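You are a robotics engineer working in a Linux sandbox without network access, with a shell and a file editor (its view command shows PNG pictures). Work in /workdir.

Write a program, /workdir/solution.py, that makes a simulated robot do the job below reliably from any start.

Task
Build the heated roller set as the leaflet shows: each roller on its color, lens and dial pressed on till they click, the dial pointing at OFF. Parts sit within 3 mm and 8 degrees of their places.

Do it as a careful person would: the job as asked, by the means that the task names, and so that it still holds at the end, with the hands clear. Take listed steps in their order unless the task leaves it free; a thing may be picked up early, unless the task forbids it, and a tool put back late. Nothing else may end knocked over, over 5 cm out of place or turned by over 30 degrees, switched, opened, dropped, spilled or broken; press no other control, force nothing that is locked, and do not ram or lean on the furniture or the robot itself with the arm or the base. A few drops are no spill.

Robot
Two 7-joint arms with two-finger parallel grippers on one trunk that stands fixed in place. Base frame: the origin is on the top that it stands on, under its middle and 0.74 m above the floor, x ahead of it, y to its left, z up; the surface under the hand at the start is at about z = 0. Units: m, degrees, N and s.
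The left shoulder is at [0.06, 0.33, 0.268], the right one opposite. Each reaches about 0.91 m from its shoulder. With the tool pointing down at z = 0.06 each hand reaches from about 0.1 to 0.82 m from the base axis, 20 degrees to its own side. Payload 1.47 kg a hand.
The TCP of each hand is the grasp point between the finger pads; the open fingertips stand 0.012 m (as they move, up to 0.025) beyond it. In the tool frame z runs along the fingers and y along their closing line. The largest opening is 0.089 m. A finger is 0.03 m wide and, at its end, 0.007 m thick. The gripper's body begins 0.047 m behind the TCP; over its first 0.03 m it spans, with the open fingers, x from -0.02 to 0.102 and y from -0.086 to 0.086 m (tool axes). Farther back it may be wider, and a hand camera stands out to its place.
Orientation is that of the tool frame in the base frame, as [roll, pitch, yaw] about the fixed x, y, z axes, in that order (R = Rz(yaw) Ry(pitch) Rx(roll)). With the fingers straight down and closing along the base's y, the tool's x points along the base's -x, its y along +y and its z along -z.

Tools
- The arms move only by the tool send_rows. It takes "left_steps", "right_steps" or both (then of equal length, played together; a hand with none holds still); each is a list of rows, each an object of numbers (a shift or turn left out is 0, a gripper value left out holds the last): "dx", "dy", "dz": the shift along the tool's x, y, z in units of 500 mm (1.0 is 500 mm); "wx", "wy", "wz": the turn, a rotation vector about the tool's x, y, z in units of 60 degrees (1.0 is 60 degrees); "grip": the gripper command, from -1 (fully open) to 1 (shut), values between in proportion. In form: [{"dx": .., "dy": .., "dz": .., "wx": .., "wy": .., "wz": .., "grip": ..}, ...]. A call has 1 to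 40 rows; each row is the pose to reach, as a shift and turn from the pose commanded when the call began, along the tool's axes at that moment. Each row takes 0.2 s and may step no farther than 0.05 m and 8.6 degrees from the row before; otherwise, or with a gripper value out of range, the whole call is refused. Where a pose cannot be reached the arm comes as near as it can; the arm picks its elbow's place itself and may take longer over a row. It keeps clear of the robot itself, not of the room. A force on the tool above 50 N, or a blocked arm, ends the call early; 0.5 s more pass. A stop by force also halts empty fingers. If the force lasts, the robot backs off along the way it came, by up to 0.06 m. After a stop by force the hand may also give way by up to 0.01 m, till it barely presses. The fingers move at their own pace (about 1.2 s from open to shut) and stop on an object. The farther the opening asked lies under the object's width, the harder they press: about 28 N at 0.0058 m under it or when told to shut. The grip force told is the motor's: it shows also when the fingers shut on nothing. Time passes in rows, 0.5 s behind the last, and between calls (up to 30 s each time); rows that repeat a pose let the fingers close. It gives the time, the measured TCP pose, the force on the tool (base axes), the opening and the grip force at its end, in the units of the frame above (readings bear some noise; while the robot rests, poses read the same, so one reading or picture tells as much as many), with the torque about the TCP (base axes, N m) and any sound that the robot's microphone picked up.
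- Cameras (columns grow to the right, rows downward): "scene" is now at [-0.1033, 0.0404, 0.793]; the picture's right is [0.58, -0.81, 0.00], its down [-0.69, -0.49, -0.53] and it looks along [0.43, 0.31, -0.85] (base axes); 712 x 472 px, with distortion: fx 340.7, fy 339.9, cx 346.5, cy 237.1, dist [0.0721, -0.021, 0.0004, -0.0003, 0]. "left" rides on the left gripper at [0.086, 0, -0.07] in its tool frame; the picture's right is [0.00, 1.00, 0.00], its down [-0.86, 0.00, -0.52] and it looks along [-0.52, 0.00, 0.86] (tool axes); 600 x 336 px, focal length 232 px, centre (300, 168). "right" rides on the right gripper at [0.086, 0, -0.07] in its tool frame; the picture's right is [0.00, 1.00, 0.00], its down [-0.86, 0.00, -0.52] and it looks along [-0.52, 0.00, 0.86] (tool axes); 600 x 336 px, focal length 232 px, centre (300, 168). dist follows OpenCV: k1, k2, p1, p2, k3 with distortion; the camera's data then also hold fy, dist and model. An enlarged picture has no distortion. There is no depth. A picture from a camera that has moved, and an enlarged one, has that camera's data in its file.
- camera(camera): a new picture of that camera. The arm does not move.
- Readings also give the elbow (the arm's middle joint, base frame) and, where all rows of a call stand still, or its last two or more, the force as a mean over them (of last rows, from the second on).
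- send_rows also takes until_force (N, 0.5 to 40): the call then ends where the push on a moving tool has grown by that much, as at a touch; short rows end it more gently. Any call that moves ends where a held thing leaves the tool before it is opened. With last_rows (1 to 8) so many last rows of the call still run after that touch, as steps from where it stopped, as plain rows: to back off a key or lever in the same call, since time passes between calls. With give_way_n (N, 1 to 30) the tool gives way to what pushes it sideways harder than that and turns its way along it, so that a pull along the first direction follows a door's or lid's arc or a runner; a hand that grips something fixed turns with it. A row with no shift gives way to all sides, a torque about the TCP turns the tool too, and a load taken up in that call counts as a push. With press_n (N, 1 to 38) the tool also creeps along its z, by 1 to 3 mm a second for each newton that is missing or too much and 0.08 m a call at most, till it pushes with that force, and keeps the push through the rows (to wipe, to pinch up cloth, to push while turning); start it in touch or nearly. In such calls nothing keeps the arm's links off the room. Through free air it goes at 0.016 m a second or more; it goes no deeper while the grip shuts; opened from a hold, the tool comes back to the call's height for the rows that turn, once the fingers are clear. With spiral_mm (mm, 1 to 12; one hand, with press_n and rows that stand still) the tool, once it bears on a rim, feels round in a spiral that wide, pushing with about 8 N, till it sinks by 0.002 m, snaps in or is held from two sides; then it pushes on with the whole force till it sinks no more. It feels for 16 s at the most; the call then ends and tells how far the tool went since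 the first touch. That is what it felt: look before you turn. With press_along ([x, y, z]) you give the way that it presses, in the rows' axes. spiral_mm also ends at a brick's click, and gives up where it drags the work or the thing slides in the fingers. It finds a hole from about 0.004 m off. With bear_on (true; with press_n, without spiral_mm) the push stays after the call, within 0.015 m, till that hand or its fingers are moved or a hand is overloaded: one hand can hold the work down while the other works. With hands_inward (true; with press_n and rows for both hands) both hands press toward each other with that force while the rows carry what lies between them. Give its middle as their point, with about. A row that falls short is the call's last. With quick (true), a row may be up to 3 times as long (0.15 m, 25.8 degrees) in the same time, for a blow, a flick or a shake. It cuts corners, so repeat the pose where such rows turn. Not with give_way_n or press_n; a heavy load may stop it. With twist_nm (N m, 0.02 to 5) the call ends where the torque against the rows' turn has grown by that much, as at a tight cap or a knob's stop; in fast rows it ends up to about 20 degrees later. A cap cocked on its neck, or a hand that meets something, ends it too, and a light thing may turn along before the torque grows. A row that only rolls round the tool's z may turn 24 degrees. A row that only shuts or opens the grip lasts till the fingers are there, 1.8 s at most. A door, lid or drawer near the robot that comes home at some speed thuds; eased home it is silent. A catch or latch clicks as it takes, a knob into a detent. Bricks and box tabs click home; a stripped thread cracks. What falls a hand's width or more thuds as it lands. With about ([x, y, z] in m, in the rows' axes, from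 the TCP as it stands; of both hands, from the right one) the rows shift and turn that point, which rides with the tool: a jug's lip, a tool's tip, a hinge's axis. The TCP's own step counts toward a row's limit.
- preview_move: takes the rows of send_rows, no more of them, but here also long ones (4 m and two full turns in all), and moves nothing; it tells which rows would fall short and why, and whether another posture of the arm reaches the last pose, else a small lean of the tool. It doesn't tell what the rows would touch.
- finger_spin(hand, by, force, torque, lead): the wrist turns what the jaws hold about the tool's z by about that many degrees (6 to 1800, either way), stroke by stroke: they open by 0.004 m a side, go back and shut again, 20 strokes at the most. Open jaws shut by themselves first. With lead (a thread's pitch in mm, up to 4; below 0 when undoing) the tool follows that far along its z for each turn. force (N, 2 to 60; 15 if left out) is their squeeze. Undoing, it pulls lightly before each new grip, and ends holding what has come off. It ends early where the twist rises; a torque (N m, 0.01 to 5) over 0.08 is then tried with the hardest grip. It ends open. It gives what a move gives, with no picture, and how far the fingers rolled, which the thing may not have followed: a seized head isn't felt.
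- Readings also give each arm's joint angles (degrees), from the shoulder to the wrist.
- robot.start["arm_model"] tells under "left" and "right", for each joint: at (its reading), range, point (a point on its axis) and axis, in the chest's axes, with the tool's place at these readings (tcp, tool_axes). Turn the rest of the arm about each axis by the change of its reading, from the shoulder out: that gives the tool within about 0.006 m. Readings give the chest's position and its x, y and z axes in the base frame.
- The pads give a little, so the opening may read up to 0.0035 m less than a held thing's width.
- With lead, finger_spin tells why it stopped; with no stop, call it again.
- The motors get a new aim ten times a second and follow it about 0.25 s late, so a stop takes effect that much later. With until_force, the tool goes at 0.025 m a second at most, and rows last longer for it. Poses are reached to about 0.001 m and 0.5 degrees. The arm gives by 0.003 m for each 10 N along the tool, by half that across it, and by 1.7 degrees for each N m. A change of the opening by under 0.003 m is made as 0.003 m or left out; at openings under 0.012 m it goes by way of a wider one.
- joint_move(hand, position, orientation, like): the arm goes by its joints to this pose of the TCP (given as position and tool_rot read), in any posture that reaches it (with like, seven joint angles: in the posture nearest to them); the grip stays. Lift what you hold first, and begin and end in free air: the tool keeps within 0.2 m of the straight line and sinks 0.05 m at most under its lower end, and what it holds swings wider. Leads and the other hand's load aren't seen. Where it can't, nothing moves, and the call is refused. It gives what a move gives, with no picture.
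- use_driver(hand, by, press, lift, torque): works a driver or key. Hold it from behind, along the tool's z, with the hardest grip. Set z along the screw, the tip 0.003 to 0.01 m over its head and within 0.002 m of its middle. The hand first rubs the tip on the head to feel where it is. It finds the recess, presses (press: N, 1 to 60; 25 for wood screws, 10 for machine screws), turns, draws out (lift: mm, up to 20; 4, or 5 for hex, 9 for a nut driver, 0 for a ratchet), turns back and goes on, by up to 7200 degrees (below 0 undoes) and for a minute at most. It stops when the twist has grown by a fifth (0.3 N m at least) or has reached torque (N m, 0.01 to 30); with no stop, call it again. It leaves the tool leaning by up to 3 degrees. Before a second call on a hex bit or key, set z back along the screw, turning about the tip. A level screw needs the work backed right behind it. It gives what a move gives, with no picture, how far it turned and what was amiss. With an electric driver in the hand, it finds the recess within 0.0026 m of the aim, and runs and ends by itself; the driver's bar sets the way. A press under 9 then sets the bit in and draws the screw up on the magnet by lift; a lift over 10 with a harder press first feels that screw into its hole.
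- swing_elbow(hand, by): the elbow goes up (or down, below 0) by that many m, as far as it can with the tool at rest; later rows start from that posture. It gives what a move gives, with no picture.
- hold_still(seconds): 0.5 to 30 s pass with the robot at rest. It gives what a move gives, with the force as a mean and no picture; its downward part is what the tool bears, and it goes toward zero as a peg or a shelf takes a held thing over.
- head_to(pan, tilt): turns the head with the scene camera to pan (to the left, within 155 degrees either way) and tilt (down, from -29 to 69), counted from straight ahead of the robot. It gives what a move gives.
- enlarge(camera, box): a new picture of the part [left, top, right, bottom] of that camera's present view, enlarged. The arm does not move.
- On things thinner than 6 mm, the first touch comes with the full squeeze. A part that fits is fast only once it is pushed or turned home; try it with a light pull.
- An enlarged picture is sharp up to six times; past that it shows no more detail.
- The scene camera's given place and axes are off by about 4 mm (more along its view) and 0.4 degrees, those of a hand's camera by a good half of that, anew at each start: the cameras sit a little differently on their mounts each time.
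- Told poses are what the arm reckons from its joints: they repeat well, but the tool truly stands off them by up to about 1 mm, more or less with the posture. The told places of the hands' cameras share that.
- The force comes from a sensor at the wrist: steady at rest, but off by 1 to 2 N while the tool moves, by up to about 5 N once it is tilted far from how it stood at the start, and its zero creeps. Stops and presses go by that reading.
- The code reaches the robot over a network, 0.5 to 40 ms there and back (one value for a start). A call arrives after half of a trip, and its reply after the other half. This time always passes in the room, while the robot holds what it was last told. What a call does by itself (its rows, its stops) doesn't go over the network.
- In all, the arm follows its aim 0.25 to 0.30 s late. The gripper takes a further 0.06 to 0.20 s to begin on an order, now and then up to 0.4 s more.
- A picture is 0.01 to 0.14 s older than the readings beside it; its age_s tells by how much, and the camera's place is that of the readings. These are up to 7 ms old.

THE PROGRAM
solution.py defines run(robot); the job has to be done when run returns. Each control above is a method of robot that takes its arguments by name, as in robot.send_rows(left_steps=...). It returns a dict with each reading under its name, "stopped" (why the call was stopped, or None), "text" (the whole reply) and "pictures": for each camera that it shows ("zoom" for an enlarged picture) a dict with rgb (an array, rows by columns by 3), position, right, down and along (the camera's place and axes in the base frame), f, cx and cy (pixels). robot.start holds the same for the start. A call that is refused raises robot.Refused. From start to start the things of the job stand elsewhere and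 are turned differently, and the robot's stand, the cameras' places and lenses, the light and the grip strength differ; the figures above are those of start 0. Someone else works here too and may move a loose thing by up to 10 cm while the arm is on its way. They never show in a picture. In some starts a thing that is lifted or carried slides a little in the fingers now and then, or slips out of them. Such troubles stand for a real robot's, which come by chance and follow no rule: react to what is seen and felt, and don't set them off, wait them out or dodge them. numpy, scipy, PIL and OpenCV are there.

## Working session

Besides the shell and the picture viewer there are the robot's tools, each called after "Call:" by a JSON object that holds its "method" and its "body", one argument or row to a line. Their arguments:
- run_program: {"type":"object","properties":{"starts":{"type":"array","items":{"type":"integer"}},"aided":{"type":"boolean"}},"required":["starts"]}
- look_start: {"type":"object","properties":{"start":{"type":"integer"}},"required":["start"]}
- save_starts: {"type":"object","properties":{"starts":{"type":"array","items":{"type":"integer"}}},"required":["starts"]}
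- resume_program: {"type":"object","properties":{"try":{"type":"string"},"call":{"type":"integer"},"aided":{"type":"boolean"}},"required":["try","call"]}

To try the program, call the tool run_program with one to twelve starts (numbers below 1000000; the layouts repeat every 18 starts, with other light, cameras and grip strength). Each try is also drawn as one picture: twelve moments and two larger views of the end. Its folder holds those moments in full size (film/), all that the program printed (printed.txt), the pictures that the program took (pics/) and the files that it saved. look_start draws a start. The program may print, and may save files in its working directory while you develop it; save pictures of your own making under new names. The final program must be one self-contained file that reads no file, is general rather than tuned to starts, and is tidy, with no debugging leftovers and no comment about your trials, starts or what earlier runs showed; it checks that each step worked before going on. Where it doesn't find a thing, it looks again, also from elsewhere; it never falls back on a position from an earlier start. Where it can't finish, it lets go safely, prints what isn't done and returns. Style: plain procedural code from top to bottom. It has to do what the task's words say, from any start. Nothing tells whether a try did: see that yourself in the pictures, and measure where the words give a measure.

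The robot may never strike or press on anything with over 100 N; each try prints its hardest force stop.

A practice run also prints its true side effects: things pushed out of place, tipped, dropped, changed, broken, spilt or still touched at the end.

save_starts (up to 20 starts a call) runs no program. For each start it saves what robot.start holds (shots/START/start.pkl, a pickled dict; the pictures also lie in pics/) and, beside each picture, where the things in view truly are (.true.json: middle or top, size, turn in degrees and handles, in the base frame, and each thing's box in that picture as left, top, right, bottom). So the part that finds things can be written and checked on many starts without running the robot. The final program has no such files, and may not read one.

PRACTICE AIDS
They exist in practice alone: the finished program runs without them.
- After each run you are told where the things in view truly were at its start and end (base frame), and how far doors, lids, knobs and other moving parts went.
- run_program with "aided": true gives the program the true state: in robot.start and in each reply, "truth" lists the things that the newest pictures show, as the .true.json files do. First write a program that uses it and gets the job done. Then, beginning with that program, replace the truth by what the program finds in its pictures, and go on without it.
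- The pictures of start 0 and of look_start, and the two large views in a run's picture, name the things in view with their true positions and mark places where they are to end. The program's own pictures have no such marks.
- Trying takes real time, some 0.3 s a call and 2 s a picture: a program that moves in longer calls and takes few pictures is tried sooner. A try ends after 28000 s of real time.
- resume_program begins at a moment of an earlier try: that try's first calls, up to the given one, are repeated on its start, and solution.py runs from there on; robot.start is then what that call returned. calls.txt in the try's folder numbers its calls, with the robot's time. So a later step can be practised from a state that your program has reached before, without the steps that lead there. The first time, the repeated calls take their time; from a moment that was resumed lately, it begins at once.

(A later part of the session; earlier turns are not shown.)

```bash
cd /workdir && cat src/50_look.py src/60_plan.py
```

```text
# ---------------------------------------------------------------------------
# Looking at the table
# ---------------------------------------------------------------------------

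TABLE_AREA = ((0.0, 0.76), (-0.4, 0.7))
OVERVIEWS = [((0.33, 0.36), 90, 0), ((0.2, 0.3), 0, 20), ((0.33, 0.17), 90, 0), ((0.33, -0.03), 90, 0)]
MORE_VIEWS = [((0.45, 0.42), -90, 10), ((0.5, 0.05), 180, 15), ((0.12, 0.1), 0, 25), ((0.1, 0.52), -20, 30),
              ((0.3, -0.22), 90, 10), ((0.62, -0.03), 170, 25), ((0.35, 0.55), -110, 25), ((0.1, -0.15), 20, 25)]


def zoom(hand, left, top, right, bottom):
    return now["robot"].enlarge(camera=hand, box=[int(left), int(top), int(right), int(bottom)])["pictures"]["zoom"]


def calibrate(hand):
    """Find where the hand's camera really sits, by the fingers that it sees."""
    shots, openings = [], []
    for opening, columns in ((WIDEST, ((75, 235), (365, 525))), (0.031, ((220, 380),))):
        set_opening(hand, opening)
        openings.append(now[hand + "_opening"])
        shots += [zoom(hand, left, 184, right, 296) for left, right in columns]
    mount, support = mount_from_fingers(shots, openings)
    now[hand + " mount"] = mount if support > 0.25 else NOMINAL_MOUNT


def look(hand, subject=None, focus=None, radius=0.03):
    """The view of the hand's camera, and an enlarged one round the focus if one is given."""
    T = tool(hand) @ now[hand + " mount"]
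    views = [make_view(now["robot"].camera(camera=hand)["pictures"][hand], T)]
    rgb = views[0]["rgb"]
    if hand + " tint" not in now:
        darkest = rgb.min(2)
        now[hand + " tint"] = np.median(rgb[(darkest > np.percentile(darkest, 70)) & (rgb.max(2) < 250)], 0)
    whites = [now[hand + " tint"] * np.percentile((rgb / now[hand + " tint"]).min(2), 90)]
    if focus is not None:
        half = np.clip(radius / pixel_size(views[0], focus), 28, 110) * HAND_PICTURE / HAND_PICTURE[1]
        centre = np.clip(project(views[0], focus), half, HAND_PICTURE - half)
        (left, top), (right, bottom) = (centre - half).astype(int), (centre + half).astype(int)
        views.append(make_view(zoom(hand, left, top, right, bottom), T))
        whites.append(whites[0] * views[1]["rgb"].mean() / rgb[top:bottom, left:right].mean())
    for view, white in zip(views, whites):
        view["robot"] = arm_solids("left") + arm_solids("right") + MAST
        paint(view, white)
    return about(views, subject)


def about(views, subject):
    """The views, told what may hide the subject in them."""
    others = [part for part in parts if part["T"] is not None and part is not subject and part["kind"] != "cover"]
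    solids = room.get("leaflet", []) + [solid for part in others for solid in solids_of(part)]
    for view in views:
        view["solids"] = view["robot"] + solids
    return views


def viewpoint(point, sides, leans, ranges):
    """Bring a free hand's camera to look at the point from one of these sides; gives the hand, or None."""
    side, lean, distance = grid(sides, leans, ranges)
    cameras = flat_pose(*point, side) @ turn("y", lean) @ shift(z=distance) @ turn("y", 188) @ turn("z", -90)
    sight_lines = np.linspace(point, cameras[:, :3, 3], 30)[4:]
    blocked = (distances(sight_lines.reshape(-1, 3), packed(things())).min(0) < 0.012).reshape(-1, len(cameras)).sum(0)
    dislike, offers = 60 * blocked + 2 * np.abs(lean - leans[0]) + 1000 * np.abs(distance - ranges[0]), []
    for hand in HANDS:
        if not held_by(hand):
            price, q = reach(hand, cameras @ inv(NOMINAL_MOUNT), (0, 0, 0), hand_balls(hand), margin=0.02)
            price += dislike + 100 * (hand != now["busy hand"])
            offers.append((price.min(), hand, q[np.argmin(price)]))
    for price, hand, q in sorted(offers, key=lambda offer: offer[0]):
        if price < np.inf:
            try:
                go(hand, q)
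                return hand
            except Trouble as trouble:
                print(trouble)


def overview(point, side, lean):
    hand = viewpoint((*point, 0), side + np.array([0, 12, -12, 180]), (lean, lean + 12), (0.45, 0.5))
    return look(hand) if hand else []


def near(point, distance):
    return (point[0] - distance, point[0] + distance), (point[1] - distance, point[1] + distance)


def lost_parts():
    return [part for part in parts if part["T"] is None and not part["seated"]]


def unexplained(views, kind):
    """The views without the patches in this kind's colour that belong to known things."""
    colour, known = MODELS[kind]["marks"][0][0], room["leaflet"] + room["other set"]
    for part in parts:
        if part["T"] is not None and part["kind"] == "deck":
            known += moved(part["T"], [can(ROLLERS[size][0] + 4, (0, 4), x, y) for x, y, size in POSTS if size == kind])
        if part["T"] is not None and MODELS[part["kind"]]["marks"][0][0] == colour:
            known += [solid[:3] + (0.003,) for solid in solids_of(part)]
    return [dict(view, cleared=True, flags=view["flags"] * ~(silhouette(view, known) & shows(view["flags"], colour))) for view in views]


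def loose_parts():
    return [part for part in parts[1:] if part["T"] is not None and not part["hand"] and not part["seated"]]


def find_missing(views, area):
    """Give each part whose place is not known a sighting of its kind, resting in its usual way."""
    if parts[0]["T"] is None and "last" in parts[0]:
        find_heater(views)
    for kind in dict.fromkeys(part["kind"] for part in lost_parts() if part is not parts[0] or "last" not in part):
        missing = [part for part in lost_parts() if part["kind"] == kind]
        taken = [solid for part in parts if part["T"] is not None and not part["hand"] for solid in solids_of(part)[:3]]
        sightings = search(kind, about(views, None), area, len(missing), taken + room["leaflet"] + MAST)
        for part, (score, T) in zip(missing, sightings):
            log("found", kind, score, twist(T)) if "last" in part else 0
            if score > SURE:
                part["T"] = T
        note({})


def find_heater(views):
    """Seek the heater round where it was. Once it is placed, the parts on it are known to hide its posts."""
    heater = parts[0]
    for _, T in search("heater", about(views, None), near(heater["last"][:2, 3], 0.15), 1, room["leaflet"]):
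        heater["T"] = T if T[:2, 0] @ heater["last"][:2, 0] > 0 else T @ turn("z", 180)
        note({})
        T, support = fit_resting("heater", heater["T"], about(views, heater), 0.005)
        log("found heater", twist(T), belief("heater", T, support, views))
        heater["T"] = T if belief("heater", T, support, views) > SURE else None
        note({})


def find_fallen(part, views, area, least):
    """Seek a lost part in whatever way it may lie. True if it was found. It may have pushed loose parts aside."""
    fixed = [other for other in parts if other["T"] is not None and (other["seated"] or other is parts[0])]
    taken = [solid for other in fixed for solid in solids_of(other)] + room["leaflet"] + [block((-2, 2), (-2, 2), (-1, -0.004))]
    for score, T in search(part["kind"], unexplained(about(views, None), part["kind"]), area, 2, taken, True)[:1]:
        log("fallen", part["kind"], score, middle_of(part["kind"], T) * 1000, T[:3, 2])
        part["T"] = T if score > least else None
    return part["T"] is not None


def lay_out_room(views):
    """Set the walls, the leaflets and the other set beside ours as obstacles. True if they were seen."""
    mat = search("mat", about(views, None), ((0.15, 0.45), (0.05, 0.45)), 1)
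    leaflet = search("leaflet", views, ((0.33, 0.72), (0.0, 0.58)), 1)
    if not (mat and leaflet and mat[0][0] > 0.5 and leaflet[0][0] > SURE):
        return False
    now["mat"] = T = mat[0][1]
    stand = MODELS["leaflet"]["solids"]
    room["leaflet"] = moved(leaflet[0][1], stand) + moved(T @ shift(0.57, 0.165), stand) + moved(T @ shift(0.63, 0.165), stand)
    room["walls"] = moved(T, [block((-2, -0.362), (-2, 2), (-1, 2)), block((-2, 2), (0.4, 2), (-1, 2))])
    room["other set"] = moved(T, [can(62, (0, 24), 427, 59), can(27, (0, 27), 415, -76), can(14, (0, 25), 495, -96),
                                  block((0.5, 0.9), (-0.06, 0.14), (0, 0.11)), block((0.66, 0.9), (-0.11, 0), (0, 0.06))])
    return True


def survey():
    """Find the station and all parts from above, keeping high and near the robot until the room is known."""
    room["mast"] = MAST
    room["unknown"] = [block((-2, 2), (0.51, 2), (-1, 2)), block((0.15, 1), (-1, 1), (0, 0.2)), block((0.5, 1), (-1, 1), (0, 0.27))]
    views = [view for spot in OVERVIEWS for view in overview(*spot)]
    for spot in MORE_VIEWS + [None]:
        if "unknown" in room and lay_out_room(views):
            room["uncertain"] = room.pop("unknown")[1:2]
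        if "unknown" not in room:
            find_missing(views, TABLE_AREA)
        if not lost_parts():
            return room.pop("uncertain")
        views += overview(*spot) if spot else []
    raise GiveUp("not found: " + ", ".join(part["name"] for part in lost_parts()))


def in_place(part, views):
    """False if the views show that the part is not where it was thought to be."""
    model = MODELS[part["kind"]]
    seen, right = sum(colour_votes(model, part["T"][None], view, view["solids"]) for view in about(views, part))[..., 0]
    if seen[0] < 0.3 * len(model["marks"][0][1]) or right[0] > 0.3 * seen[0]:
        return True
    return confirmed(part["kind"], *fit_resting(part["kind"], part["T"], views, 0.004), views)


def keep_track(views):
    """Follow the loose things that the views show to have been moved."""
    for part in parts[:1] * (parts[0]["T"] is not None) + loose_parts():
        if not in_place(part, views):
            log("moved", part["name"], part["T"][:3, 3] * 1000)
            lose(part)
            find_missing(views, near(part["last"][:2, 3], 0.13))


def sight(part, views, reach_m, method=fit_resting):
    """Measure a resting part where it was thought to be, or else near there."""
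    T, support = method(part["kind"], part["T"], about(views, part), reach_m)
    log("sight", part["name"], twist(inv(part["T"]) @ T), support, belief(part["kind"], T, support, views))
    if confirmed(part["kind"], T, support, views):
        part["T"] = T
        note({})
    else:
        lose(part)
        find_missing(views, near(part["last"][:2, 3], 0.13))


def seen_on_seat(part, views):
    """The part's pose if the views show it on its seat, else None."""
    kind, seat = part["kind"], seat_of(part)
    T, support = fit_resting(kind, seat, about(views, part), 0.003)
    distance, angle = gap(T, nearest_twin(kind, seat, T))
    log("check", part["name"], twist(inv(seat) @ T), support, belief(kind, T, support, views))
    return T if confirmed(kind, T, support, views) and distance < 0.003 and angle < 6 else None


def has_fallen(part):
    """True if a loose part does not rest on the table in its usual way."""
    T, rest = part["T"], MODELS[part["kind"]]["rests"][0]
    return abs(lean_of(T) - lean_of(rest)) > 12 or T[2, 3] - rest[2, 3] > 0.012


def find_fixtures(views, area):
    """Set the mat's pegs and its lens holder in this area as obstacles."""
    off_mat = moved(now["mat"], [block(x, y, (0, 0.02)) for x, y in (
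        ((-1, -0.34), (-1, 1)), ((0.34, 1), (-1, 1)), ((-1, 1), (-1, -0.14)), ((-1, 1), (0.14, 1)))])
    taken = off_mat + (solids_of(parts[0])[:1] if parts[0]["T"] is not None else [])
    for kind, count in (("holder", 1), ("peg", 9)):
        found = search(kind, views, area, count, taken)
        room[kind] = [solid for score, T in found if score > SURE for solid in moved(T, MODELS[kind]["solids"])]


def inspect(part):
    """Look closely at a small part, or from all sides at a fallen one, and at what is round it."""
    point, fallen, views = middle_of(part["kind"], part["T"]), has_fallen(part), []
    heading = np.degrees(np.arctan2(part["T"][1, 2], part["T"][0, 2]))
    sectors = heading + np.add.outer((0, 90, 180, 270), (0, -20, 20)) if fallen else [np.arange(0, 360, 30)]
    for sides in sectors:
        hand = viewpoint(point, sides, (35, 25, 15) if fallen else (5, 20, 35), (0.24, 0.3, 0.38))
        views += look(hand, part, point, MODELS[part["kind"]]["size"] + 0.03) if hand else []
    if not views:
        return
    lose(part)
    if not fallen:
        find_missing(views, near(point, 0.025))
    elif find_fallen(part, views, near(point, 0.045), SURE):
        for other in loose_parts():
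            if other is not part and other["kind"] not in WIDE and norm(other["T"][:2, 3] - point[:2]) < 0.08:
                sight(other, views, 0.006, fit_fallen if has_fallen(other) else fit_resting)
    find_missing(views, near(point, 0.13))
    keep_track(views[-2:-1])
    find_fixtures(about(views, None), near(point, 0.07))


def search_seats(views):
    """Look for lost parts on the seats that they were on their way to."""
    for part in lost_parts():
        T = seen_on_seat(part, views) if part["due"] and parts[0]["T"] is not None else None
        if T is not None:
            part.update(T=T, seated=part["fast"] or part["kind"] not in SMALL)


def find_all():
    """Look for lost parts: round where each was last, then over the whole table."""
    spots = [(part["last"][:2, 3], side, lean) for part in lost_parts() for side, lean in ((90, 8), (0, 22), (-110, 22))]
    views = []
    for spot in spots + OVERVIEWS + MORE_VIEWS:
        if not lost_parts():
            break
        room["uncertain"] = [drum(0.1 + MODELS[part["kind"]]["size"], (0, 0.1), *part["last"][:2, 3]) for part in lost_parts()]
        views = views[-3:] + overview(*spot)
        keep_track(views[-1:])
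        search_seats(views)
        find_missing(views, near(spot[0], 0.3))
        for part in lost_parts():
            if len(views) > 1 and part["T"] is None and part is not parts[0] and find_fallen(part, views, near(spot[0], 0.3), LIKELY):
                inspect(part)
    room.pop("uncertain", None)
    if lost_parts():
        raise GiveUp("not found again: " + ", ".join(part["name"] for part in lost_parts()))


# ---------------------------------------------------------------------------
# Choosing grips
# ---------------------------------------------------------------------------
# A grip is the tool's pose in the part's frame. Grips come in families of one width, best family first.

HOVER = 0.09          # how far over its goal the hand stops to look
NEAR = 0.028          # and where it looks for the second time
FAIR = 330            # a plan at this price is good enough to stop looking for a better one
ROUND = np.arange(0, 360, 15.0)
SLANTS = ((0,), (-20, 20), (-40, 40))
BODIES = {"dial": (14, 17), "lens": (7, 19.4), "tub": (15.9, 35), **{kind: (r - 0.9, 62) for kind, (r, _) in ROLLERS.items()}}


def grips(contact, floor, width, spins, pitches, offsets=(0,), base=np.eye(4), price=0):
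    """Grips from above with the pads at the contact point and the fingers no lower than `floor` (millimetres)."""
    spin, pitch, offset = grid(spins, pitches, offsets)
    sine, room_below = np.abs(np.sin(np.radians(pitch))), contact[2] - floor
    inset = np.minimum(16, 0.55 * room_below / np.maximum(sine, 1e-6))
    depth = (room_below - inset * sine) / np.cos(np.radians(pitch))
    G = pose(mm(contact)) @ turn("z", spin) @ shift(x=offset / 1000) @ turn("x", 180) @ turn("y", pitch)
    G = G @ shift((16 - inset) * np.sign(pitch) / 1000, 0, depth / 1000 - fingertip(width / 1000))
    return {"G": inv(base) @ G, "width": width / 1000, "price": price + 3 * np.abs(pitch)}


def seating_grips(kind):
    """The grips with which a part can be put on its seat."""
    pitches = ((0,), (-15, 15), (-30, 30), (-45, 45))
    if kind == "deck":
        along = [grips((0, 0, 18), 9, 6, (0, 180), (-pitch, pitch), around(20, 5)) for pitch in (0, 8, 15, 25)]
        return along + [grips((0, 0, 18), 9, 60, (90, 270), pitch, price=120) for pitch in pitches[:2]]
    if kind == "cover":
        return [grips((0, 0, 93), 84, width, spins, pitch, price=price) for pitch in pitches[:3]
                for width, spins, price in ((13.6, (0, 180), 0), (70, (90, 270), 120))]
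    if kind in ROLLERS:
        return [grips((0, 0, 60), 38, 2 * ROLLERS[kind][0], (0,), pitch) for pitch in pitches + ((-60, 60),)]
    contact, floor, width, spins = {"dial": (11, 2.5, 28, ROUND), "lens": (13.5, 8.8, 14, (0,)), "tub": (31.5, 19, 33, (0,))}[kind]
    families = [grips((0, 0, contact), floor, width, spins, pitch) for pitch in pitches[:2 if kind == "lens" else 4]]
    return families + [grips((0, 0, 14), 9, width, spins, (0,), price=100)] * (kind == "dial")


def passing_grips(kind):
    """The grips at a round part's foot, which leave its top to the other hand."""
    if kind in WIDE:
        return []
    if kind == "lens":
        return [grips((-19.4, 0, 7), 1.2, 8, (0, 180), (0,), base=MODELS[kind]["rests"][0])]
    (radius, height), (_, side, foot) = BODIES[kind], MODELS[kind]["rests"]
    covered = min(0.45 * height, height - 10)
    across = [grips((covered - height / 2 - 16, 0, radius), max(2, radius - 10), 2 * radius, (0, 180), pitch, base=side)
              for pitch in SLANTS]
    return across + [grips((0, 0, height - 3), height - covered, 2 * radius, (0,), pitch, base=foot) for pitch in SLANTS]


def lifting_grips(kind):
    """Further grips, across a round part or on its ends, that serve to move it to a better place."""
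    if kind in WIDE:
        return []
    (radius, height), side = BODIES[kind], MODELS[kind]["rests"][kind != "lens"]
    floor, middle = (1.2, 2.5) if kind == "lens" else (max(2, radius - 10), 0)
    return [family for pitch in SLANTS for family in (
        grips((middle, 0, radius), floor, 2 * radius, (0, 180), pitch, (-12, 0, 12) if pitch == (0,) else (0,), side),
        grips((0, 0, radius), floor, height, (90, 270), pitch, (-11, 0, 11) if pitch == (0,) else (0,), side, 60))]


def period_of(kind, T):
    """The turn that leaves a part looking the same; a dial that is not upright may hide its pointer."""
    return 0 if kind == "dial" and T[2, 2] < 0.7 else MODELS[kind]["period"]


def twins(kind, T):
    """The poses in which the part looks the same as in T."""
    level = np.degrees(np.arctan2(-T[2, 1], -T[2, 0])) * (abs(T[2, 2]) < 0.98)
    return T @ turn("z", np.arange(0, 360, period_of(kind, T)) if period_of(kind, T) else level + ROUND)


def nearest_twin(kind, T, like):
    """The pose that looks the same as T and is turned most nearly as `like` is."""
    period, spin = period_of(kind, T), yaw_of(inv(T) @ like)
    return T @ turn("z", np.round(spin / period) * period if period else spin)


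def way_back(tools, slanted):
    """The shift from each tool pose to its hover pose: straight up, or back along the fingers."""
    return HOVER * (-tools[..., :3, 2] if slanted else UP + 0 * tools[..., :3, 2])


def best_way(hand, part, poses, family, slanted=False, **options):
    """For each grip of the family: the lowest price over these poses of the part, the pose, and the hover posture."""
    solids = MODELS[part["kind"]]["solids"]
    shape = len(poses), len(family["G"])
    tools = (poses[:, None] @ family["G"]).reshape(-1, 4, 4)
    back = way_back(tools, slanted)
    cargo = moved(poses[0], solids) + moved(pose(back.mean(0)) @ poses[0], solids)
    price, q = reach(hand, tools, back, open_hand(family["width"]), part, cargo, **options)
    for share in (0.2, 0.4, 0.7, 1) * slanted:
        carried = pose(share * back) @ np.repeat(poses, shape[1], 0)
        price[clearance(carried, probes(solids), packed(things([part]))) < 0.003] = np.inf
    for failed in now["failed grips"]:
        distance, angle = gap(tools, failed)
        price += 400 * ((distance < 0.004) & (angle < 20))
    price = price.reshape(shape) + np.where(clearance(family["G"], PALM_BALLS, packed(solids)) > 0.004, 0, np.inf)
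    k, each = price.argmin(0), np.arange(shape[1])
    return price[k, each], poses[k], q.reshape(shape + (7,))[k, each]


def cheapest(part, poses, families, further=lambda hand, family: 0, hands=HANDS, slanted=False, **options):
    """The cheapest way to take the part with a grip of these families, or None. `further(hand, family)` prices
    what each grip is to do afterwards."""
    best = {"price": np.inf}
    for family in families:
        for hand in hands:
            base = family["price"] + 40 * (hand != now["busy hand"])
            if best["price"] > FAIR + base.min() / 2:
                price, T, q = best_way(hand, part, poses, family, slanted, **options)
                if price.min() + base.min() < best["price"]:
                    price = price + base + further(hand, family)
                    k = np.argmin(price)
                    if price[k] < best["price"]:
                        best = {"price": price[k], "hand": hand, "T": T[k], "G": family["G"][k], "width": family["width"],
                                "q": q[k], "back": way_back(T[k] @ family["G"][k], slanted)}
    return best if best["price"] < np.inf else None


def seating_price(part, owner):
    """Prices the grips for putting the part on the owner's seat."""
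    return lambda hand, family: best_way(hand, part, twins(part["kind"], seat_of(owner)), family)[0]


def receiving_grips(part, hand, G, width):
    """The seating grips that this hand can use while the other one holds the part with the grip G."""
    kind, found = part["kind"], []
    holder = packed(moved(G, PALM + finger_solids(width + PLAY)))
    for family in seating_grips(kind)[:2] + seating_grips(kind)[4:] * (kind == "dial"):
        usable = seating_price(part, part)(hand, family) < np.inf
        balls = open_hand(family["width"])
        for spin in turn("z", ROUND[::2] if kind != "dial" else np.zeros(1)):
            free = usable & (clearance(spin @ family["G"], balls, holder) > 0.002)
            crosswise = 60 * np.abs((spin @ family["G"])[:, :3, 1] @ G[:3, 1])
            found += zip((family["price"] + crosswise)[free], spin @ family["G"][free])
    return found and {"price": np.array([f[0] for f in found]), "G": np.array([f[1] for f in found]), "width": family["width"]}


def receiving_price(part):
    return lambda hand, family: np.array([0 if receiving_grips(part, OTHER[hand], G, family["width"]) else np.inf
                                          for G in family["G"]])


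def plan_pick(candidates, owner):
    """Which of these like parts to take for the owner's seat, and how: best with a grip that seats it, else with one
    from which it can be handed over, else with any that lifts it."""
    kind, plans = owner["kind"], []
    ways = ((0, seating_grips(kind), seating_price(owner, owner)), (100, passing_grips(kind), receiving_price(owner)),
            (400 * (1 + owner["moves"]), seating_grips(kind) + lifting_grips(kind), lambda hand, family: 0))
    for toll, families, further in ways:
        for part in candidates:
            if all(plan["price"] > toll + FAIR for plan in plans):
                way = part, twins(kind, part["T"]), families, further
                plan = cheapest(*way) or cheapest(*way, slanted=True)
                plans += [dict(plan, part=part, toll=toll, price=plan["price"] + toll)] if plan else []
    return min(plans, key=lambda plan: plan["price"], default=None)
```

```bash
cd /workdir && cat src/70_handle.py src/90_run.py
```

```text
# ---------------------------------------------------------------------------
# Handling parts
# ---------------------------------------------------------------------------

# How high over its seat a part first meets the heater, and how far aside a wide part lets the camera see past it.
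ENTRY = {"deck": 0.052, "cover": 0.010, "dial": 0.0104, "lens": 0.007, "tub": 0.010, **dict.fromkeys(ROLLERS, 0.048)}
ASIDE = {"deck": 0.11, "cover": 0.16}
HOME = 0.0042         # a part that is felt lower than this has found its way in
ATTEMPTS = 15


def feel_to(hand, goal, step=0.005, force=6.0):
    """Move toward the goal until something is touched; True if it was."""
    return bool(slide(hand, goal, step, until_force=force)["stopped"])


def look_at_held(part):
    return look(part["hand"], part, middle_of(part["kind"], part["T"]), MODELS[part["kind"]]["size"] + 0.012)


def measure_held(part, views):
    """Measure how the part sits in the fingers: as it was taken, else slid down, else turned. True if it was seen.
    The picture hardly tells how far off a small or clear part is, or how a lens leans that is held by its head."""
    kind, T = part["kind"], tool(part["hand"])
    pads = T @ shift(z=fingertip(part["width"]) - 0.008) @ turn("x", 90)
    eye, up = (inv(pads) @ views[0]["T"])[:2, 3], pads[2, :2]
    as_seen, as_hung = (pads @ turn("z", np.degrees(np.arctan2(-x, y))) for x, y in (eye, up))
    deep, loose = kind not in SMALL + ("cover",), not (kind == "lens" and part["width"] > 0.01)
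    lean = 4 if kind == "dial" else 0.5 if loose else 0.1
    spread = (0.003, 0.002 if deep else 0.0001, 0.0005, lean, lean, 4 if loose else 0.1)
    fits = []
    for frame, span in ((as_seen, (0.002, 0.002 * deep, 4 * loose)), (as_hung, (0.004 * deep, 0.012, 12 * loose)),
                        (as_seen, (0.02, 0.02 * deep, 70 * loose))):
        fits.append(fit(kind, part["T"], about(views, part), frame, span, spread, as_seen))
        log("held", part["name"], twist(inv(part["T"]) @ fits[-1][0]), fits[-1][1])
        if fits[-1][1] > 0.6:
            break
    found, support = max(zip(fits, (1, 0.85, 0.7)), key=lambda pair: pair[0][1] * pair[1])[0]
    if support > 0.25:
        found = right_way_round(kind, found, views) if support > 0.5 else found
        part.update(T=found, in_hand=inv(T) @ found)
    return support > 0.25


def measure_heater(views):
    """Measure the heater anew; it must still be about where it was."""
    heater, before = parts[0], parts[0]["T"]
    T, support = fit_resting("heater", before, about(views, heater), 0.005)
    log("heater", twist(inv(before) @ T), support)
    if support < 0.25:
        lose(heater)
        raise Trouble("the heater is not where it was")
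    heater["T"] = T
    note({})


def close_in(part, plan):
    """From the hover posture, look twice on the way to the part. Gives its pose, or None if the plan doesn't fit."""
    hand, kind, back, giver = plan["hand"], part["kind"], plan["back"], part["hand"]
    for stop, reach_m in ((NEAR / HOVER, 0.008), (0.9 * NEAR / HOVER, 0.003)):
        views = look(hand, part, middle_of(kind, part["T"]) if kind in SMALL else None, 0.025)
        if giver:
            pads = tool(giver) @ shift(z=0.016) @ turn("x", 90)
            T, support = fit(kind, part["T"], views, pads, (reach_m / 2, reach_m / 2, 6), (0.002, 0.002, 0.002, 1, 1, 4))
            log("offered", twist(inv(part["T"]) @ T), support)
            if support < 0.3:
                return None
            part.update(T=T, in_hand=inv(tool(giver)) @ T)
        else:
            sight(part, views, reach_m)
            keep_track(views[:1])
            if lost_parts():
                return None
        T = nearest_twin(kind, part["T"], plan["T"])
        distance, angle = gap(T, plan["T"])
        way = pose(np.outer((0, 0.1, 0.3), back)) @ T @ plan["G"]
        if distance > 0.015 or angle > 15 or clearance(way, open_hand(plan["width"]), packed(things([part]))).min() < 0.0005:
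            log("unfit", distance, angle)
            return None
        slide(hand, pose(stop * back) @ T @ plan["G"], 0.015)
    return T


def grasp(part, plan):
    """Take the part from the table or from the other hand. False if it is not where the plan had it."""
    hand, width, giver = plan["hand"], plan["width"], part["hand"]
    now[hand + " way out"] = unit(plan["back"])
    T = close_in(part, plan)
    if T is None:
        return False
    goal = T @ plan["G"]
    feel_to(hand, goal, 0.004)
    if gap(tool(hand), goal)[0] > 0.0025:
        now["failed grips"].append(goal)
        raise Trouble(f"the fingers were stopped on their way to the {part['name']}")
    set_opening(hand, 0)
    log("closed", now[hand + "_opening"], width, now[hand + "_force"])
    if not width - 0.0055 < now[hand + "_opening"] < width + 0.003:
        now["failed grips"].append(goal)
        set_opening(hand, width + PLAY)
        raise Trouble(f"the fingers did not close on the {part['name']} as they should")
    if giver:
        set_opening(giver, part["width"] + PLAY)
    in_hand = inv(tool(hand)) @ T
    in_hand[1, 3] = inv(plan["G"])[1, 3]
    part.update(hand=hand, width=width, in_hand=in_hand, misses=0)
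    now["busy hand"] = hand
    return True


def take(part, plan):
    """Take the part by this plan, and lift it."""
    hand = plan["hand"]
    set_opening(hand, plan["width"] + PLAY)
    go(hand, plan["q"])
    if not grasp(part, plan):
        raise Trouble(f"things round the {part['name']} are not as they were")
    hover = pose(plan["back"]) @ tool(hand)
    if feel_to(hand, pose(0.25 * plan["back"]) @ tool(hand), 0.005, 12):
        release(part)
        raise Trouble(f"the {part['name']} does not come free")
    slide(hand, hover)


def make_room(part):
    """Move the nearest loose neighbour of a part that neither hand can get at."""
    def distance(other):
        return norm(middle_of(other["kind"], other["T"]) - middle_of(part["kind"], part["T"])) - MODELS[other["kind"]]["size"]

    for other in sorted(loose_parts(), key=distance):
        kind = other["kind"]
        if other is not part and distance(other) < MODELS[part["kind"]]["size"] + 0.05:
            plan = cheapest(other, twins(kind, other["T"]), seating_grips(kind) + lifting_grips(kind))
            if plan:
                take(other, plan)
                return set_down(other)
    raise Trouble(f"neither hand can get at the {part['name']}")


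def pick(part):
    """Lift the part, or one like it that has fallen or is easier to get at."""
    alike = [other for other in parts if other["kind"] == part["kind"] and not other["seated"]]
    fallen = list(filter(has_fallen, alike))[:1]
    for other in fallen or alike * (part["kind"] in SMALL):
        inspect(other)
        find_all()
    plan = plan_pick(fallen, part) or plan_pick(alike, part)
    if not plan:
        return make_room(part)
    part["T"], plan["part"]["T"] = plan["part"]["T"], part["T"]
    log("plan", part["name"], plan["hand"], plan["toll"], round(plan["price"]), plan["q"].round(), twist(plan["G"]))
    take(part, plan)


def present_grip(part):
    return {"G": inv(part["in_hand"])[None], "width": part["width"], "price": np.zeros(1)}


def plan_meeting(part):
    """The giver's posture and the taker's plan for passing the held part to the other hand, or None."""
    giver, taker = part["hand"], OTHER[part["hand"]]
    family = receiving_grips(part, taker, inv(part["in_hand"]), part["width"])
    if not family:
        return None
    x, y, heading, lean, spin = grid((0.3, 0.38), (-0.06, 0.08), SIDE[taker] * np.array([65, 90, 115]), (45, 70), ROUND[::3])
    poses = flat_pose(x, y, 0.25, heading) @ turn("y", lean) @ turn("z", spin)
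    price, q = reach(giver, poses @ inv(part["in_hand"]), (0, 0, 0), hand_balls(giver), part, margin=0.02)
    options = []
    for k in np.argsort(price)[:12]:
        if price[k] < np.inf:
            plan = cheapest(part, poses[k][None], [family], hands=[taker], slanted=True, other=arm_solids(giver, q[k]))
            options += [(price[k] + plan["price"], q[k], plan)] if plan else []
    return min(options, key=lambda option: option[0])[1:] if options else None


def hand_over(part, posture, plan):
    """Pass the part to the other hand, which takes it from its top."""
    giver, taker = part["hand"], plan["hand"]
    log("meeting", plan["price"], posture.round(), plan["q"].round())
    go(giver, posture)
    measure_held(part, look_at_held(part))
    set_opening(taker, plan["width"] + PLAY)
    travel(taker, plan["q"])
    try:
        if not grasp(part, plan):
            raise Trouble(f"the {part['name']} was not offered as expected")
    except Trouble:
        slide(taker, link_frames(taker, plan["q"])[7][0])
        raise
    set_back = tool(giver) @ shift(z=-0.07)
    slide(giver, tool(giver) @ shift(z=-0.02), 0.007)
    slide(giver, set_back)
    slide(taker, pose(plan["back"] / 2) @ tool(taker))


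def release(part):
    """Open the fingers and lift the hand clear."""
    hand = part["hand"]
    part["hand"] = None
    set_opening(hand, part["width"] + 0.8 * PLAY)
    slide(hand, shift(z=0.02) @ tool(hand), 0.008)
    slide(hand, shift(z=HOVER - 0.02) @ tool(hand))


def spare_places(part):
    """Free spots, best first: for a wide part on the mat's rails, else on the bare table before and behind the mat."""
    size = MODELS[part["kind"]]["size"]
    if part["kind"] in WIDE:
        places = now["mat"] @ shift(*grid(np.arange(-0.28, 0, 0.02), around(0.1, 0.02), [0]))
        merit = np.minimum(norm(places[:, :2, 3] - SHOULDER["left"][:2], axis=1), 0.28)
    else:
        places = now["mat"] @ shift(*grid(np.arange(-0.1, 0.35, 0.02), (-0.21, -0.19, 0.19, 0.21, 0.23), [0]))
        places = places[places[:, 0, 3] > 0.12]
        merit = -0.08 * norm(places[:, :2, 3] - (0.36, 0.0), axis=1)
    pedestals = [solid for hand in HANDS for solid in moved(pose(SHOULDER[hand]), PEDESTAL)]
    merit += clearance(places, np.array([[0, 0, 0.01, 0]]), packed(things([part]) + pedestals), max(size, 0.09))
    return places[np.argsort(-merit)]


def set_down(part):
    """Put the held part on a spot where the hands get at it well."""
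    hand, model = part["hand"], MODELS[part["kind"]]
    up = -inv(part["in_hand"])[:3, 2]
    rest = max(model["rests"], key=lambda rest: rest[2, 2] * up[2] + np.hypot(*rest[2, :2]) * np.hypot(*up[:2]))
    if abs(rest[2, 2]) < 0.7:
        rest = rest @ turn("z", 180 - np.degrees(np.arctan2(up[1], up[0])))
    places = spare_places(part)
    for some in (places[:6:2], places[6:60:6]):
        poses = (some[:, None] @ flat_pose(0, 0, 0.004, ROUND) @ rest).reshape(-1, 4, 4)
        poses = poses[clearance(poses, probes(model["solids"]), packed(things([part]))) > 0.008]
        price, T, q = best_way(hand, part, poses, present_grip(part)) if len(poses) else ([np.inf], 0, 0)
        if price[0] < np.inf:
            break
    else:
        raise Trouble(f"no place was found to set the {part['name']} down")
    log("set down", part["name"], twist(T[0]))
    go(hand, q[0])
    seen = measure_held(part, look_at_held(part))
    goal = link_frames(hand, q[0])[7][0]
    goal[2, 3] += T[0][2, 3] - part["T"][2, 3] if seen else -HOVER
    slide(hand, shift(z=0.014 if seen else 0.05) @ goal, 0.015)
    feel_to(hand, shift(z=-0.009) @ goal, 0.0015, 4)
    placed = shift(*(middle_of(part["kind"], part["T"]) - middle_of(part["kind"], T[0]))[:2], -0.004) @ T[0]
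    release(part)
    part.update(T=placed, moves=part["moves"] + 1)


def put_down_here(part):
    """Lower the held part onto whatever is under it, and let go."""
    feel_to(part["hand"], shift(z=-part["T"][2, 3] - 0.02) @ tool(part["hand"]))
    release(part)


def height_over_seat(part):
    return (inv(seat_of(part)) @ part["T"])[2, 3]


def over_seat(part, height):
    """The tool's pose that holds the part this high over its seat."""
    return nearest_twin(part["kind"], seat_of(part), part["T"]) @ shift(z=height) @ inv(part["in_hand"])


def plan_seating(part):
    """The posture in which to hover with the held part over its seat, or None."""
    price, _, q = best_way(part["hand"], part, twins(part["kind"], seat_of(part)), present_grip(part), margin=0.0002)
    return q[0] if price[0] < np.inf else None


def look_past(part, posture):
    """A wide part hides the heater under it, so step aside from the posture over its seat to measure the heater."""
    hand = part["hand"]
    aside, rise = grid(ASIDE[part["kind"]] * np.array([-1, -0.8, -1.2, 1, 0.8, 1.2]), (0, 0.04, 0.08))
    tools = pose(np.outer(aside, parts[0]["T"][:3, 1]) + np.outer(rise, UP)) @ tool(hand)
    price, q = reach(hand, tools, (0, 0, 0), hand_balls(hand), part, margin=0.015)
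    price[~(np.abs(q - posture).max(1) < 75)] = np.inf
    if price.min() < 600:
        travel(hand, q[np.argmin(price + 3000 * rise - 2000 * np.minimum(np.abs(aside), ASIDE[part["kind"]]))])
        views = look(hand, part)
        measure_held(part, views)
        measure_heater(views)
        again = plan_seating(part)
        travel(hand, posture if again is None else again)


def line_up(part):
    """Bring the held part by sight to just over where it meets the heater."""
    hand, kind, entry = part["hand"], part["kind"], ENTRY[part["kind"]]
    for height, close in ((entry + 0.009, kind in SMALL), (entry + 0.005, kind not in WIDE)):
        aim = apply(part["T"], [(0, 0, 0.01 if kind in SMALL else 0)])[0]
        views = look(hand, part, aim if close else None, 0.03 if kind == "lens" else 0.04)
        if not measure_held(part, views):
            raise Trouble(f"the {part['name']} cannot be made out in the fingers")
        if kind not in WIDE:
            measure_heater(views)
        goal = over_seat(part, height)
        if gap(goal, tool(hand))[1] > 6:
            raise Trouble(f"the {part['name']} has turned in the fingers")
        slide(hand, shift(z=max(0, tool(hand)[2, 3] - goal[2, 3])) @ goal)
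        slide(hand, goal, 0.015)


def press(hand, force, **options):
    """Push straight down with this force."""
    reply = call("send_rows", **{hand + "_steps": [{"dz": 0.0}] * 8}, press_n=force, press_along=(-tool(hand)[2, :3]).tolist(), **options)
    log("press", force, options, tool(hand)[2, 3], now["clicked"], now[hand + "_force"], now[hand + "_torque"])
    check_hold(hand, reply)


def lower(part):
    """Lower the lined-up part by feel until it has found its way in."""
    hand, kind = part["hand"], part["kind"]
    for height, step in ((ENTRY[kind] - 0.008, 0.0015), (0.004, 0.005), (-0.006, 0.001)):
        if height < height_over_seat(part) - 0.002 and feel_to(hand, over_seat(part, height), step, 5):
            break
    log("lowered", height_over_seat(part), now[hand + "_force"], now[hand + "_torque"])
    if height_over_seat(part) > HOME and kind != "cover":
        press(hand, 9, give_way_n=2)
    if HOME < height_over_seat(part) < ENTRY[kind] + 0.005 and (kind in SMALL + ("cover",) or part["misses"]):
        press(hand, 10, spiral_mm=5)
    if height_over_seat(part) > HOME + 0.001 * (kind in SMALL):
        raise Trouble(f"the {part['name']} stopped {height_over_seat(part) * 1000:.0f} mm over its seat")


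def look_from_above(part):
    """Close views of the seat of the dial or the lens, with nothing in the way."""
    point = middle_of(part["kind"], seat_of(part))
    hand = viewpoint(point, ROUND[::2], (5, 15), (0.24, 0.3))
    if not hand:
        raise Trouble(f"no camera gets over the {part['name']}")
    views = look(hand, part, point, 0.025)
    measure_heater(views)
    return views


def check_pointer(part, hand):
    """See that the dial, while it is still loose on its shaft, points at OFF, and bring the hand back over it."""
    posture = joints(hand)
    sight(part, look_from_above(part), 0.003)
    if part["T"] is None or abs(yaw_of(inv(seat_of(part)) @ part["T"])) > 4.5:
        raise Trouble("the dial is not seen to point at OFF")
    go(hand, posture)


def push_home(part, hand):
    """Press on the top of the dial or the lens with the shut fingertips until it clicks."""
    set_opening(hand, 0)
    T = tool(hand)
    lowest_tip = apply(T, [(0.011 * np.clip(-20 * T[2, 0], -1, 1), 0, fingertip(0))])
    top = apply(seat_of(part), [2 * MODELS[part["kind"]]["middle"]])
    goal = pose((top - lowest_tip)[0]) @ T
    slide(hand, shift(z=T[2, 3] - goal[2, 3]) @ goal)
    slide(hand, shift(z=0.008) @ goal, 0.015)
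    if feel_to(hand, shift(z=-0.003) @ goal, 0.0015, 4):
        log("touched", (tool(hand) - goal)[2, 3])
        for force in (16, 24, 34):
            if not now["clicked"]:
                press(hand, force, give_way_n=2)
        press(hand, 3, give_way_n=2)
    slide(hand, shift(z=0.015) @ tool(hand), 0.008)
    part["fast"] = now["clicked"]
    slide(hand, T)
    set_opening(hand, part["width"] + PLAY)


def check_seat(part, hand):
    """See that the part sits on its seat. One that has clicked home stays there, however it looks."""
    small = part["kind"] in SMALL
    views = look(hand, part, middle_of(part["kind"], seat_of(part)) if small else None)
    part["seated"] = part["fast"] or not small
    note({})
    measure_heater(views)
    if part["fast"]:
        part["askew"] = seen_on_seat(part, views) is None and seen_on_seat(part, look_from_above(part)) is None
    elif small or seen_on_seat(part, views) is None:
        part["seated"] = False
        lose(part)
        raise Trouble(f"the {part['name']} " + ("did not click" if small else "is not seen on its seat"))


def seat(part, posture):
    """Put the held part on its seat and let go; press the dial and the lens home."""
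    hand, kind = part["hand"], part["kind"]
    part["due"], now["clicked"] = True, False
    go(hand, posture)
    if kind in WIDE:
        look_past(part, posture)
    line_up(part)
    lower(part)
    release(part)
    part["fast"] = kind in SMALL and now["clicked"]
    if kind == "dial" and not part["fast"]:
        check_pointer(part, hand)
    if kind in SMALL:
        push_home(part, hand)
    check_seat(part, hand)


def deliver(part):
    """Seat the held part if its grip allows; else pass it to the other hand, or set it down to grip it anew."""
    posture = plan_seating(part) if part["misses"] < 4 else None
    if posture is not None:
        return seat(part, posture)
    meeting = part["misses"] < 4 and measure_held(part, look_at_held(part)) and plan_meeting(part)
    if meeting:
        return hand_over(part, *meeting)
    set_down(part)


def withdraw():
    """After trouble, lift any low hand back the way it came."""
    for hand in HANDS:
        lowest = apply(tool(hand), hand_balls(hand)[:, :3])[:, 2].min()
        if lowest < 0.125:
            try:
                slide(hand, pose(min(0.13 - lowest, HOVER) * now[hand + " way out"]) @ tool(hand), 0.01)
            except Trouble as trouble:
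                print(trouble)


def forget_failures():
    now.update({"failed grips": [], "left dead ends": [], "right dead ends": []})


def install(part):
    """Do all that it takes to get one part onto its seat."""
    forget_failures()
    for _ in range(ATTEMPTS):
        try:
            for other in parts:
                if other["hand"] and other is not part:
                    set_down(other)
            find_all()
            if not (part["hand"] or part["seated"]):
                pick(part)
            while part["hand"]:
                deliver(part)
            if part["seated"]:
                return
        except Trouble as trouble:
            print(trouble)
            part["misses"] += 1
            withdraw()
    raise GiveUp(f"the {part['name']} could not be seated")


# ---------------------------------------------------------------------------
# The job
# ---------------------------------------------------------------------------

def list_parts():
    """The heater, then the parts in the leaflet's order, each with its seat in the heater's frame."""
    steps = [("heater", "heater", None), ("deck", "deck", (0, 25, 48))]
    steps += [(kind, f"{kind} roller", (x, y + 25, 52)) for kind in ROLLERS for x, y, size in POSTS if size == kind]
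    steps += [("dial", "dial", (70, -59, 42)), ("lens", "lens", (0, -59, 35)), ("tub", "pin tub", (-75, -59, 32)),
              ("cover", "cover", (0, 25, 42))]
    return [{"kind": kind, "name": name, "seat": pose(mm(place)) if place else None, "T": None, "hand": None,
             "seated": False, "due": False, "fast": False, "askew": False, "misses": 0, "moves": 0}
            for kind, name, place in steps]


def let_go():
    """Put down whatever is still held, and lift the hands clear."""
    for part in parts:
        for way in (set_down, put_down_here):
            try:
                if part["hand"]:
                    way(part)
            except Trouble as trouble:
                print(trouble)
    withdraw()


def finish():
    """Seat all parts that are not seated yet, and tell how the job stands."""
    try:
        for part in parts[1:]:
            install(part)
    except GiveUp as reason:
        print("Stopped:", reason)
        let_go()
    missing = [part["name"] for part in parts[1:] if part["askew"] or not part["seated"]]
    print("Not done: " + ", ".join(missing) if missing else "The roller set is built.")


def run(robot):
    now.clear()
    room.clear()
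    now.update({"robot": robot, "clicked": False, "busy hand": "left", "left way out": UP, "right way out": UP})
    forget_failures()
    parts[:] = list_parts()
    note(robot.start)
    try:
        for hand in HANDS:
            calibrate(hand)
        survey()
    except (Trouble, GiveUp) as reason:
        print("Nothing is done:", reason)
    else:
        finish()
    dump()
```

```bash
cd /workdir && cat dev/debug.py dev/rep.py dev/ed.py dev/t49.py; ls runs | tail -30
```

```text
import pickle, time
np.set_printoptions(precision=2, suppress=True, linewidth=200)
def twist(T): return np.r_[T[:3,3]*1e3,Rotation.from_matrix(T[:3,:3]).as_rotvec(degrees=True)]
CALLS=[0]; SHOTS=[]
def log(*a): print('   ',f"[{now.get('t',0):.0f}]",*[round(float(x),4) if isinstance(x,(float,np.floating)) else x for x in a])
def snap(): return dict(now={k:v for k,v in now.items() if k!='robot'},room=dict(room),parts=[dict(p) for p in parts])
_note=note
def note(reply):
    if 't' in reply: now['t']=reply['t']
    if reply.get('stopped'): log('STOP',reply['stopped'].split('; the commanded')[0].replace('the force on the tool changed by as much as was asked','touch'))
    if 'heard' in reply.get('text','') or reply.get('heard'): log('SOUND',repr(reply.get('heard')),[l for l in reply['text'].split('\n') if 'heard' in l])
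    return _note(reply)
_mv=make_view
def make_view(shot,T):
    if 'busy hand' in now: SHOTS.append(dict(shot=shot,T=T,**snap()))
    return _mv(shot,T)
def dump():
    pickle.dump(SHOTS,open('shots.pkl','wb')); log('cpu',time.process_time(),'pictures',len(SHOTS))
def call(name, **a):
    try: r=getattr(now["robot"],name)(**a)
    except now['robot'].Refused as e:
        log('REFUSED',name,np.array(a.get('like',0)),joints(a['hand']) if 'hand' in a else '',str(e)[:400]); raise Refusal(str(e))
    if name=='joint_move':
        note(r); d=np.abs(joints(a['hand'])-a['like']).max()
        if d>4: log('joint_move off',np.array(a['like']),joints(a['hand']))
    return note(r)
ATTEMPTS=11
_print=print
def print(*a): _print(*a,file=LOGF,flush=True)
class _L:
    lines=[]
    def write(self,s): self.lines.append(s)
    def flush(self): pass
LOGF=_L()
_run=run
def run(robot):
    t0=time.time()
    try: _run(robot)
    finally:
        text=''.join(LOGF.lines); open('log.txt','w').write(text)
        for l in text.split('\n'):
            if l and (not l.startswith('    ') or any(w in l for w in ('DROP','moved','cpu'))): _print(l[:170])
        _print('real',round(time.time()-t0))
# replay helper: restore(k) gives the view k of a run with the state at that moment
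exec(open('dev/lib.py').read().replace('def things(s)','def truth(s)')); exec(open('src/90_run.py').read())
def log(*a): print('   ',*a)
def load(run):
    global SH; SH=pickle.load(open(sorted(glob.glob(f'runs/{run}*/shots.pkl'),key=len)[0],'rb')); return SH
def restore(k):
    [SH[k]['now'].setdefault(a,b) for a,b in (('clicked',False),('failed grips',[]),('left dead ends',[]),('right dead ends',[]))]; [p.setdefault('moves',0) for p in SH[k]['parts']]
    s=SH[k]; now.clear(); now.update(s['now']); room.clear(); room.update(s['room']); parts[:]=[dict(p) for p in s['parts']]
def hand_of(k):
    s=SH[k]; return min(HANDS,key=lambda h:norm(np.array(s['now'][h+'_position'])-s['T'][:3,3]))
def views_at(k,subject=None):
    restore(k); hand=hand_of(k); out=[]
    class R:
        def camera(self,camera): return {'pictures':{hand:SH[k]['shot']}}
        def enlarge(self,camera,box): return {'pictures':{'zoom':SH[k+1]['shot']}}
    now['robot']=R()
    z=k+1<len(SH) and SH[k+1]['shot']['f']>240 and np.allclose(SH[k+1]['T'],SH[k]['T'])
    v=look(hand,None)
    if z:
        w=make_view(SH[k+1]['shot'],v[0]['T']); s=w['f']/v[0]['f']; lt=(v[0]['centre']+0.5-(w['centre']+0.5)/s).round().astype(int); h,wd=(np.array(w['rgb'].shape[:2])/s).round().astype(int)
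        rgb=v[0]['rgb']; white=now[hand+' tint']*np.percentile((rgb/now[hand+' tint']).min(2),90)
        w['robot']=v[0]['robot']; paint(w,white*w['rgb'].mean()/rgb[lt[1]:lt[1]+h,lt[0]:lt[0]+wd].mean()); v.append(w)
    return about(v,parts[subject] if subject is not None else None)
def listing():
    for k,s in enumerate(SH): print(k,round(s['now'].get('t',0)),hand_of(k),round(s['shot']['f']),s['T'][:3,3].round(3),[p['name'] for p in s['parts'] if p['hand']])
def overlay(v,idx,T=None):
    im=None
    for i in idx:
        p=parts[i]; about([v],p); im=draw(v,MODELS[p['kind']],p['T'] if T is None else T,im)
    return im if im is not None else v['rgb'].clip(0,255).astype(np.uint8)
def sub(f,a,b,n=1):
    import glob
    f=glob.glob(f'/workdir/src/{f}*')[0] if f.isdigit() else f
    s=open(f).read(); assert a in s,(f,a); open(f,'w').write(s.replace(a,b) if n==0 else s.replace(a,b,n))
def swap(f,start,end,new):
    import glob
    f=glob.glob(f'/workdir/src/{f}*')[0]
    s=open(f).read(); a=s.index(start); b=s.index(end,a+1) if end else len(s); open(f,'w').write(s[:a]+new+s[b:])
exec(open('dev/rep.py').read())
BASE=list(MODELS['heater']['pieces'])
def caps(sel): return [apply(p["seat"], MODELS[p["kind"]]["pieces"][i]) for p in parts if p["seated"] and p["kind"] in ROLLERS for i in sel]
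for run in sys.argv[1:]:
    load(run)
    k0=next(k for k,s in enumerate(SH) if s['parts'][11]['seated'])
    H=[s['parts'][0]['T'] for s in SH[k0:] if s['parts'][0]['T'] is not None and not s['parts'][15]['hand'] and not s['parts'][15]['due']]
    ref=H[-1]; ref=ref@pose(np.median([(inv(ref)@h)[:3,3] for h in H[-25:]],0))
    ks=[k for k,s in enumerate(SH) if s['parts'][15]['due'] and s['shot']['f']<240]
    for k in ks:
        v=views_at(k,0); out=[]
        for sel in ((),(0,2),(0,)):
            MODELS['heater']['pieces']=BASE+caps(sel)
            T,s=fit_resting('heater',ref@shift(0.002,-0.001),v,0.005); out.append(f"{twist(inv(ref)@T)[[0,1,2,5]].round(1)} {s:.2f}")
        print(run,k,*[o.ljust(34) for o in out])
030_start6
030_start7
030_start8
030_start9
031_start4
032_start4
033_start11
033_start13
034_start14
034_start16
035_start1
035_start5
036_start12
036_start15
036_start17
036_start4
036_start8
036_start9
037_start36
037_start37
037_start38
037_start39
037_start41
037_start42
037_start43
037_start46
037_start47
037_start49
037_start50
037_start52
```

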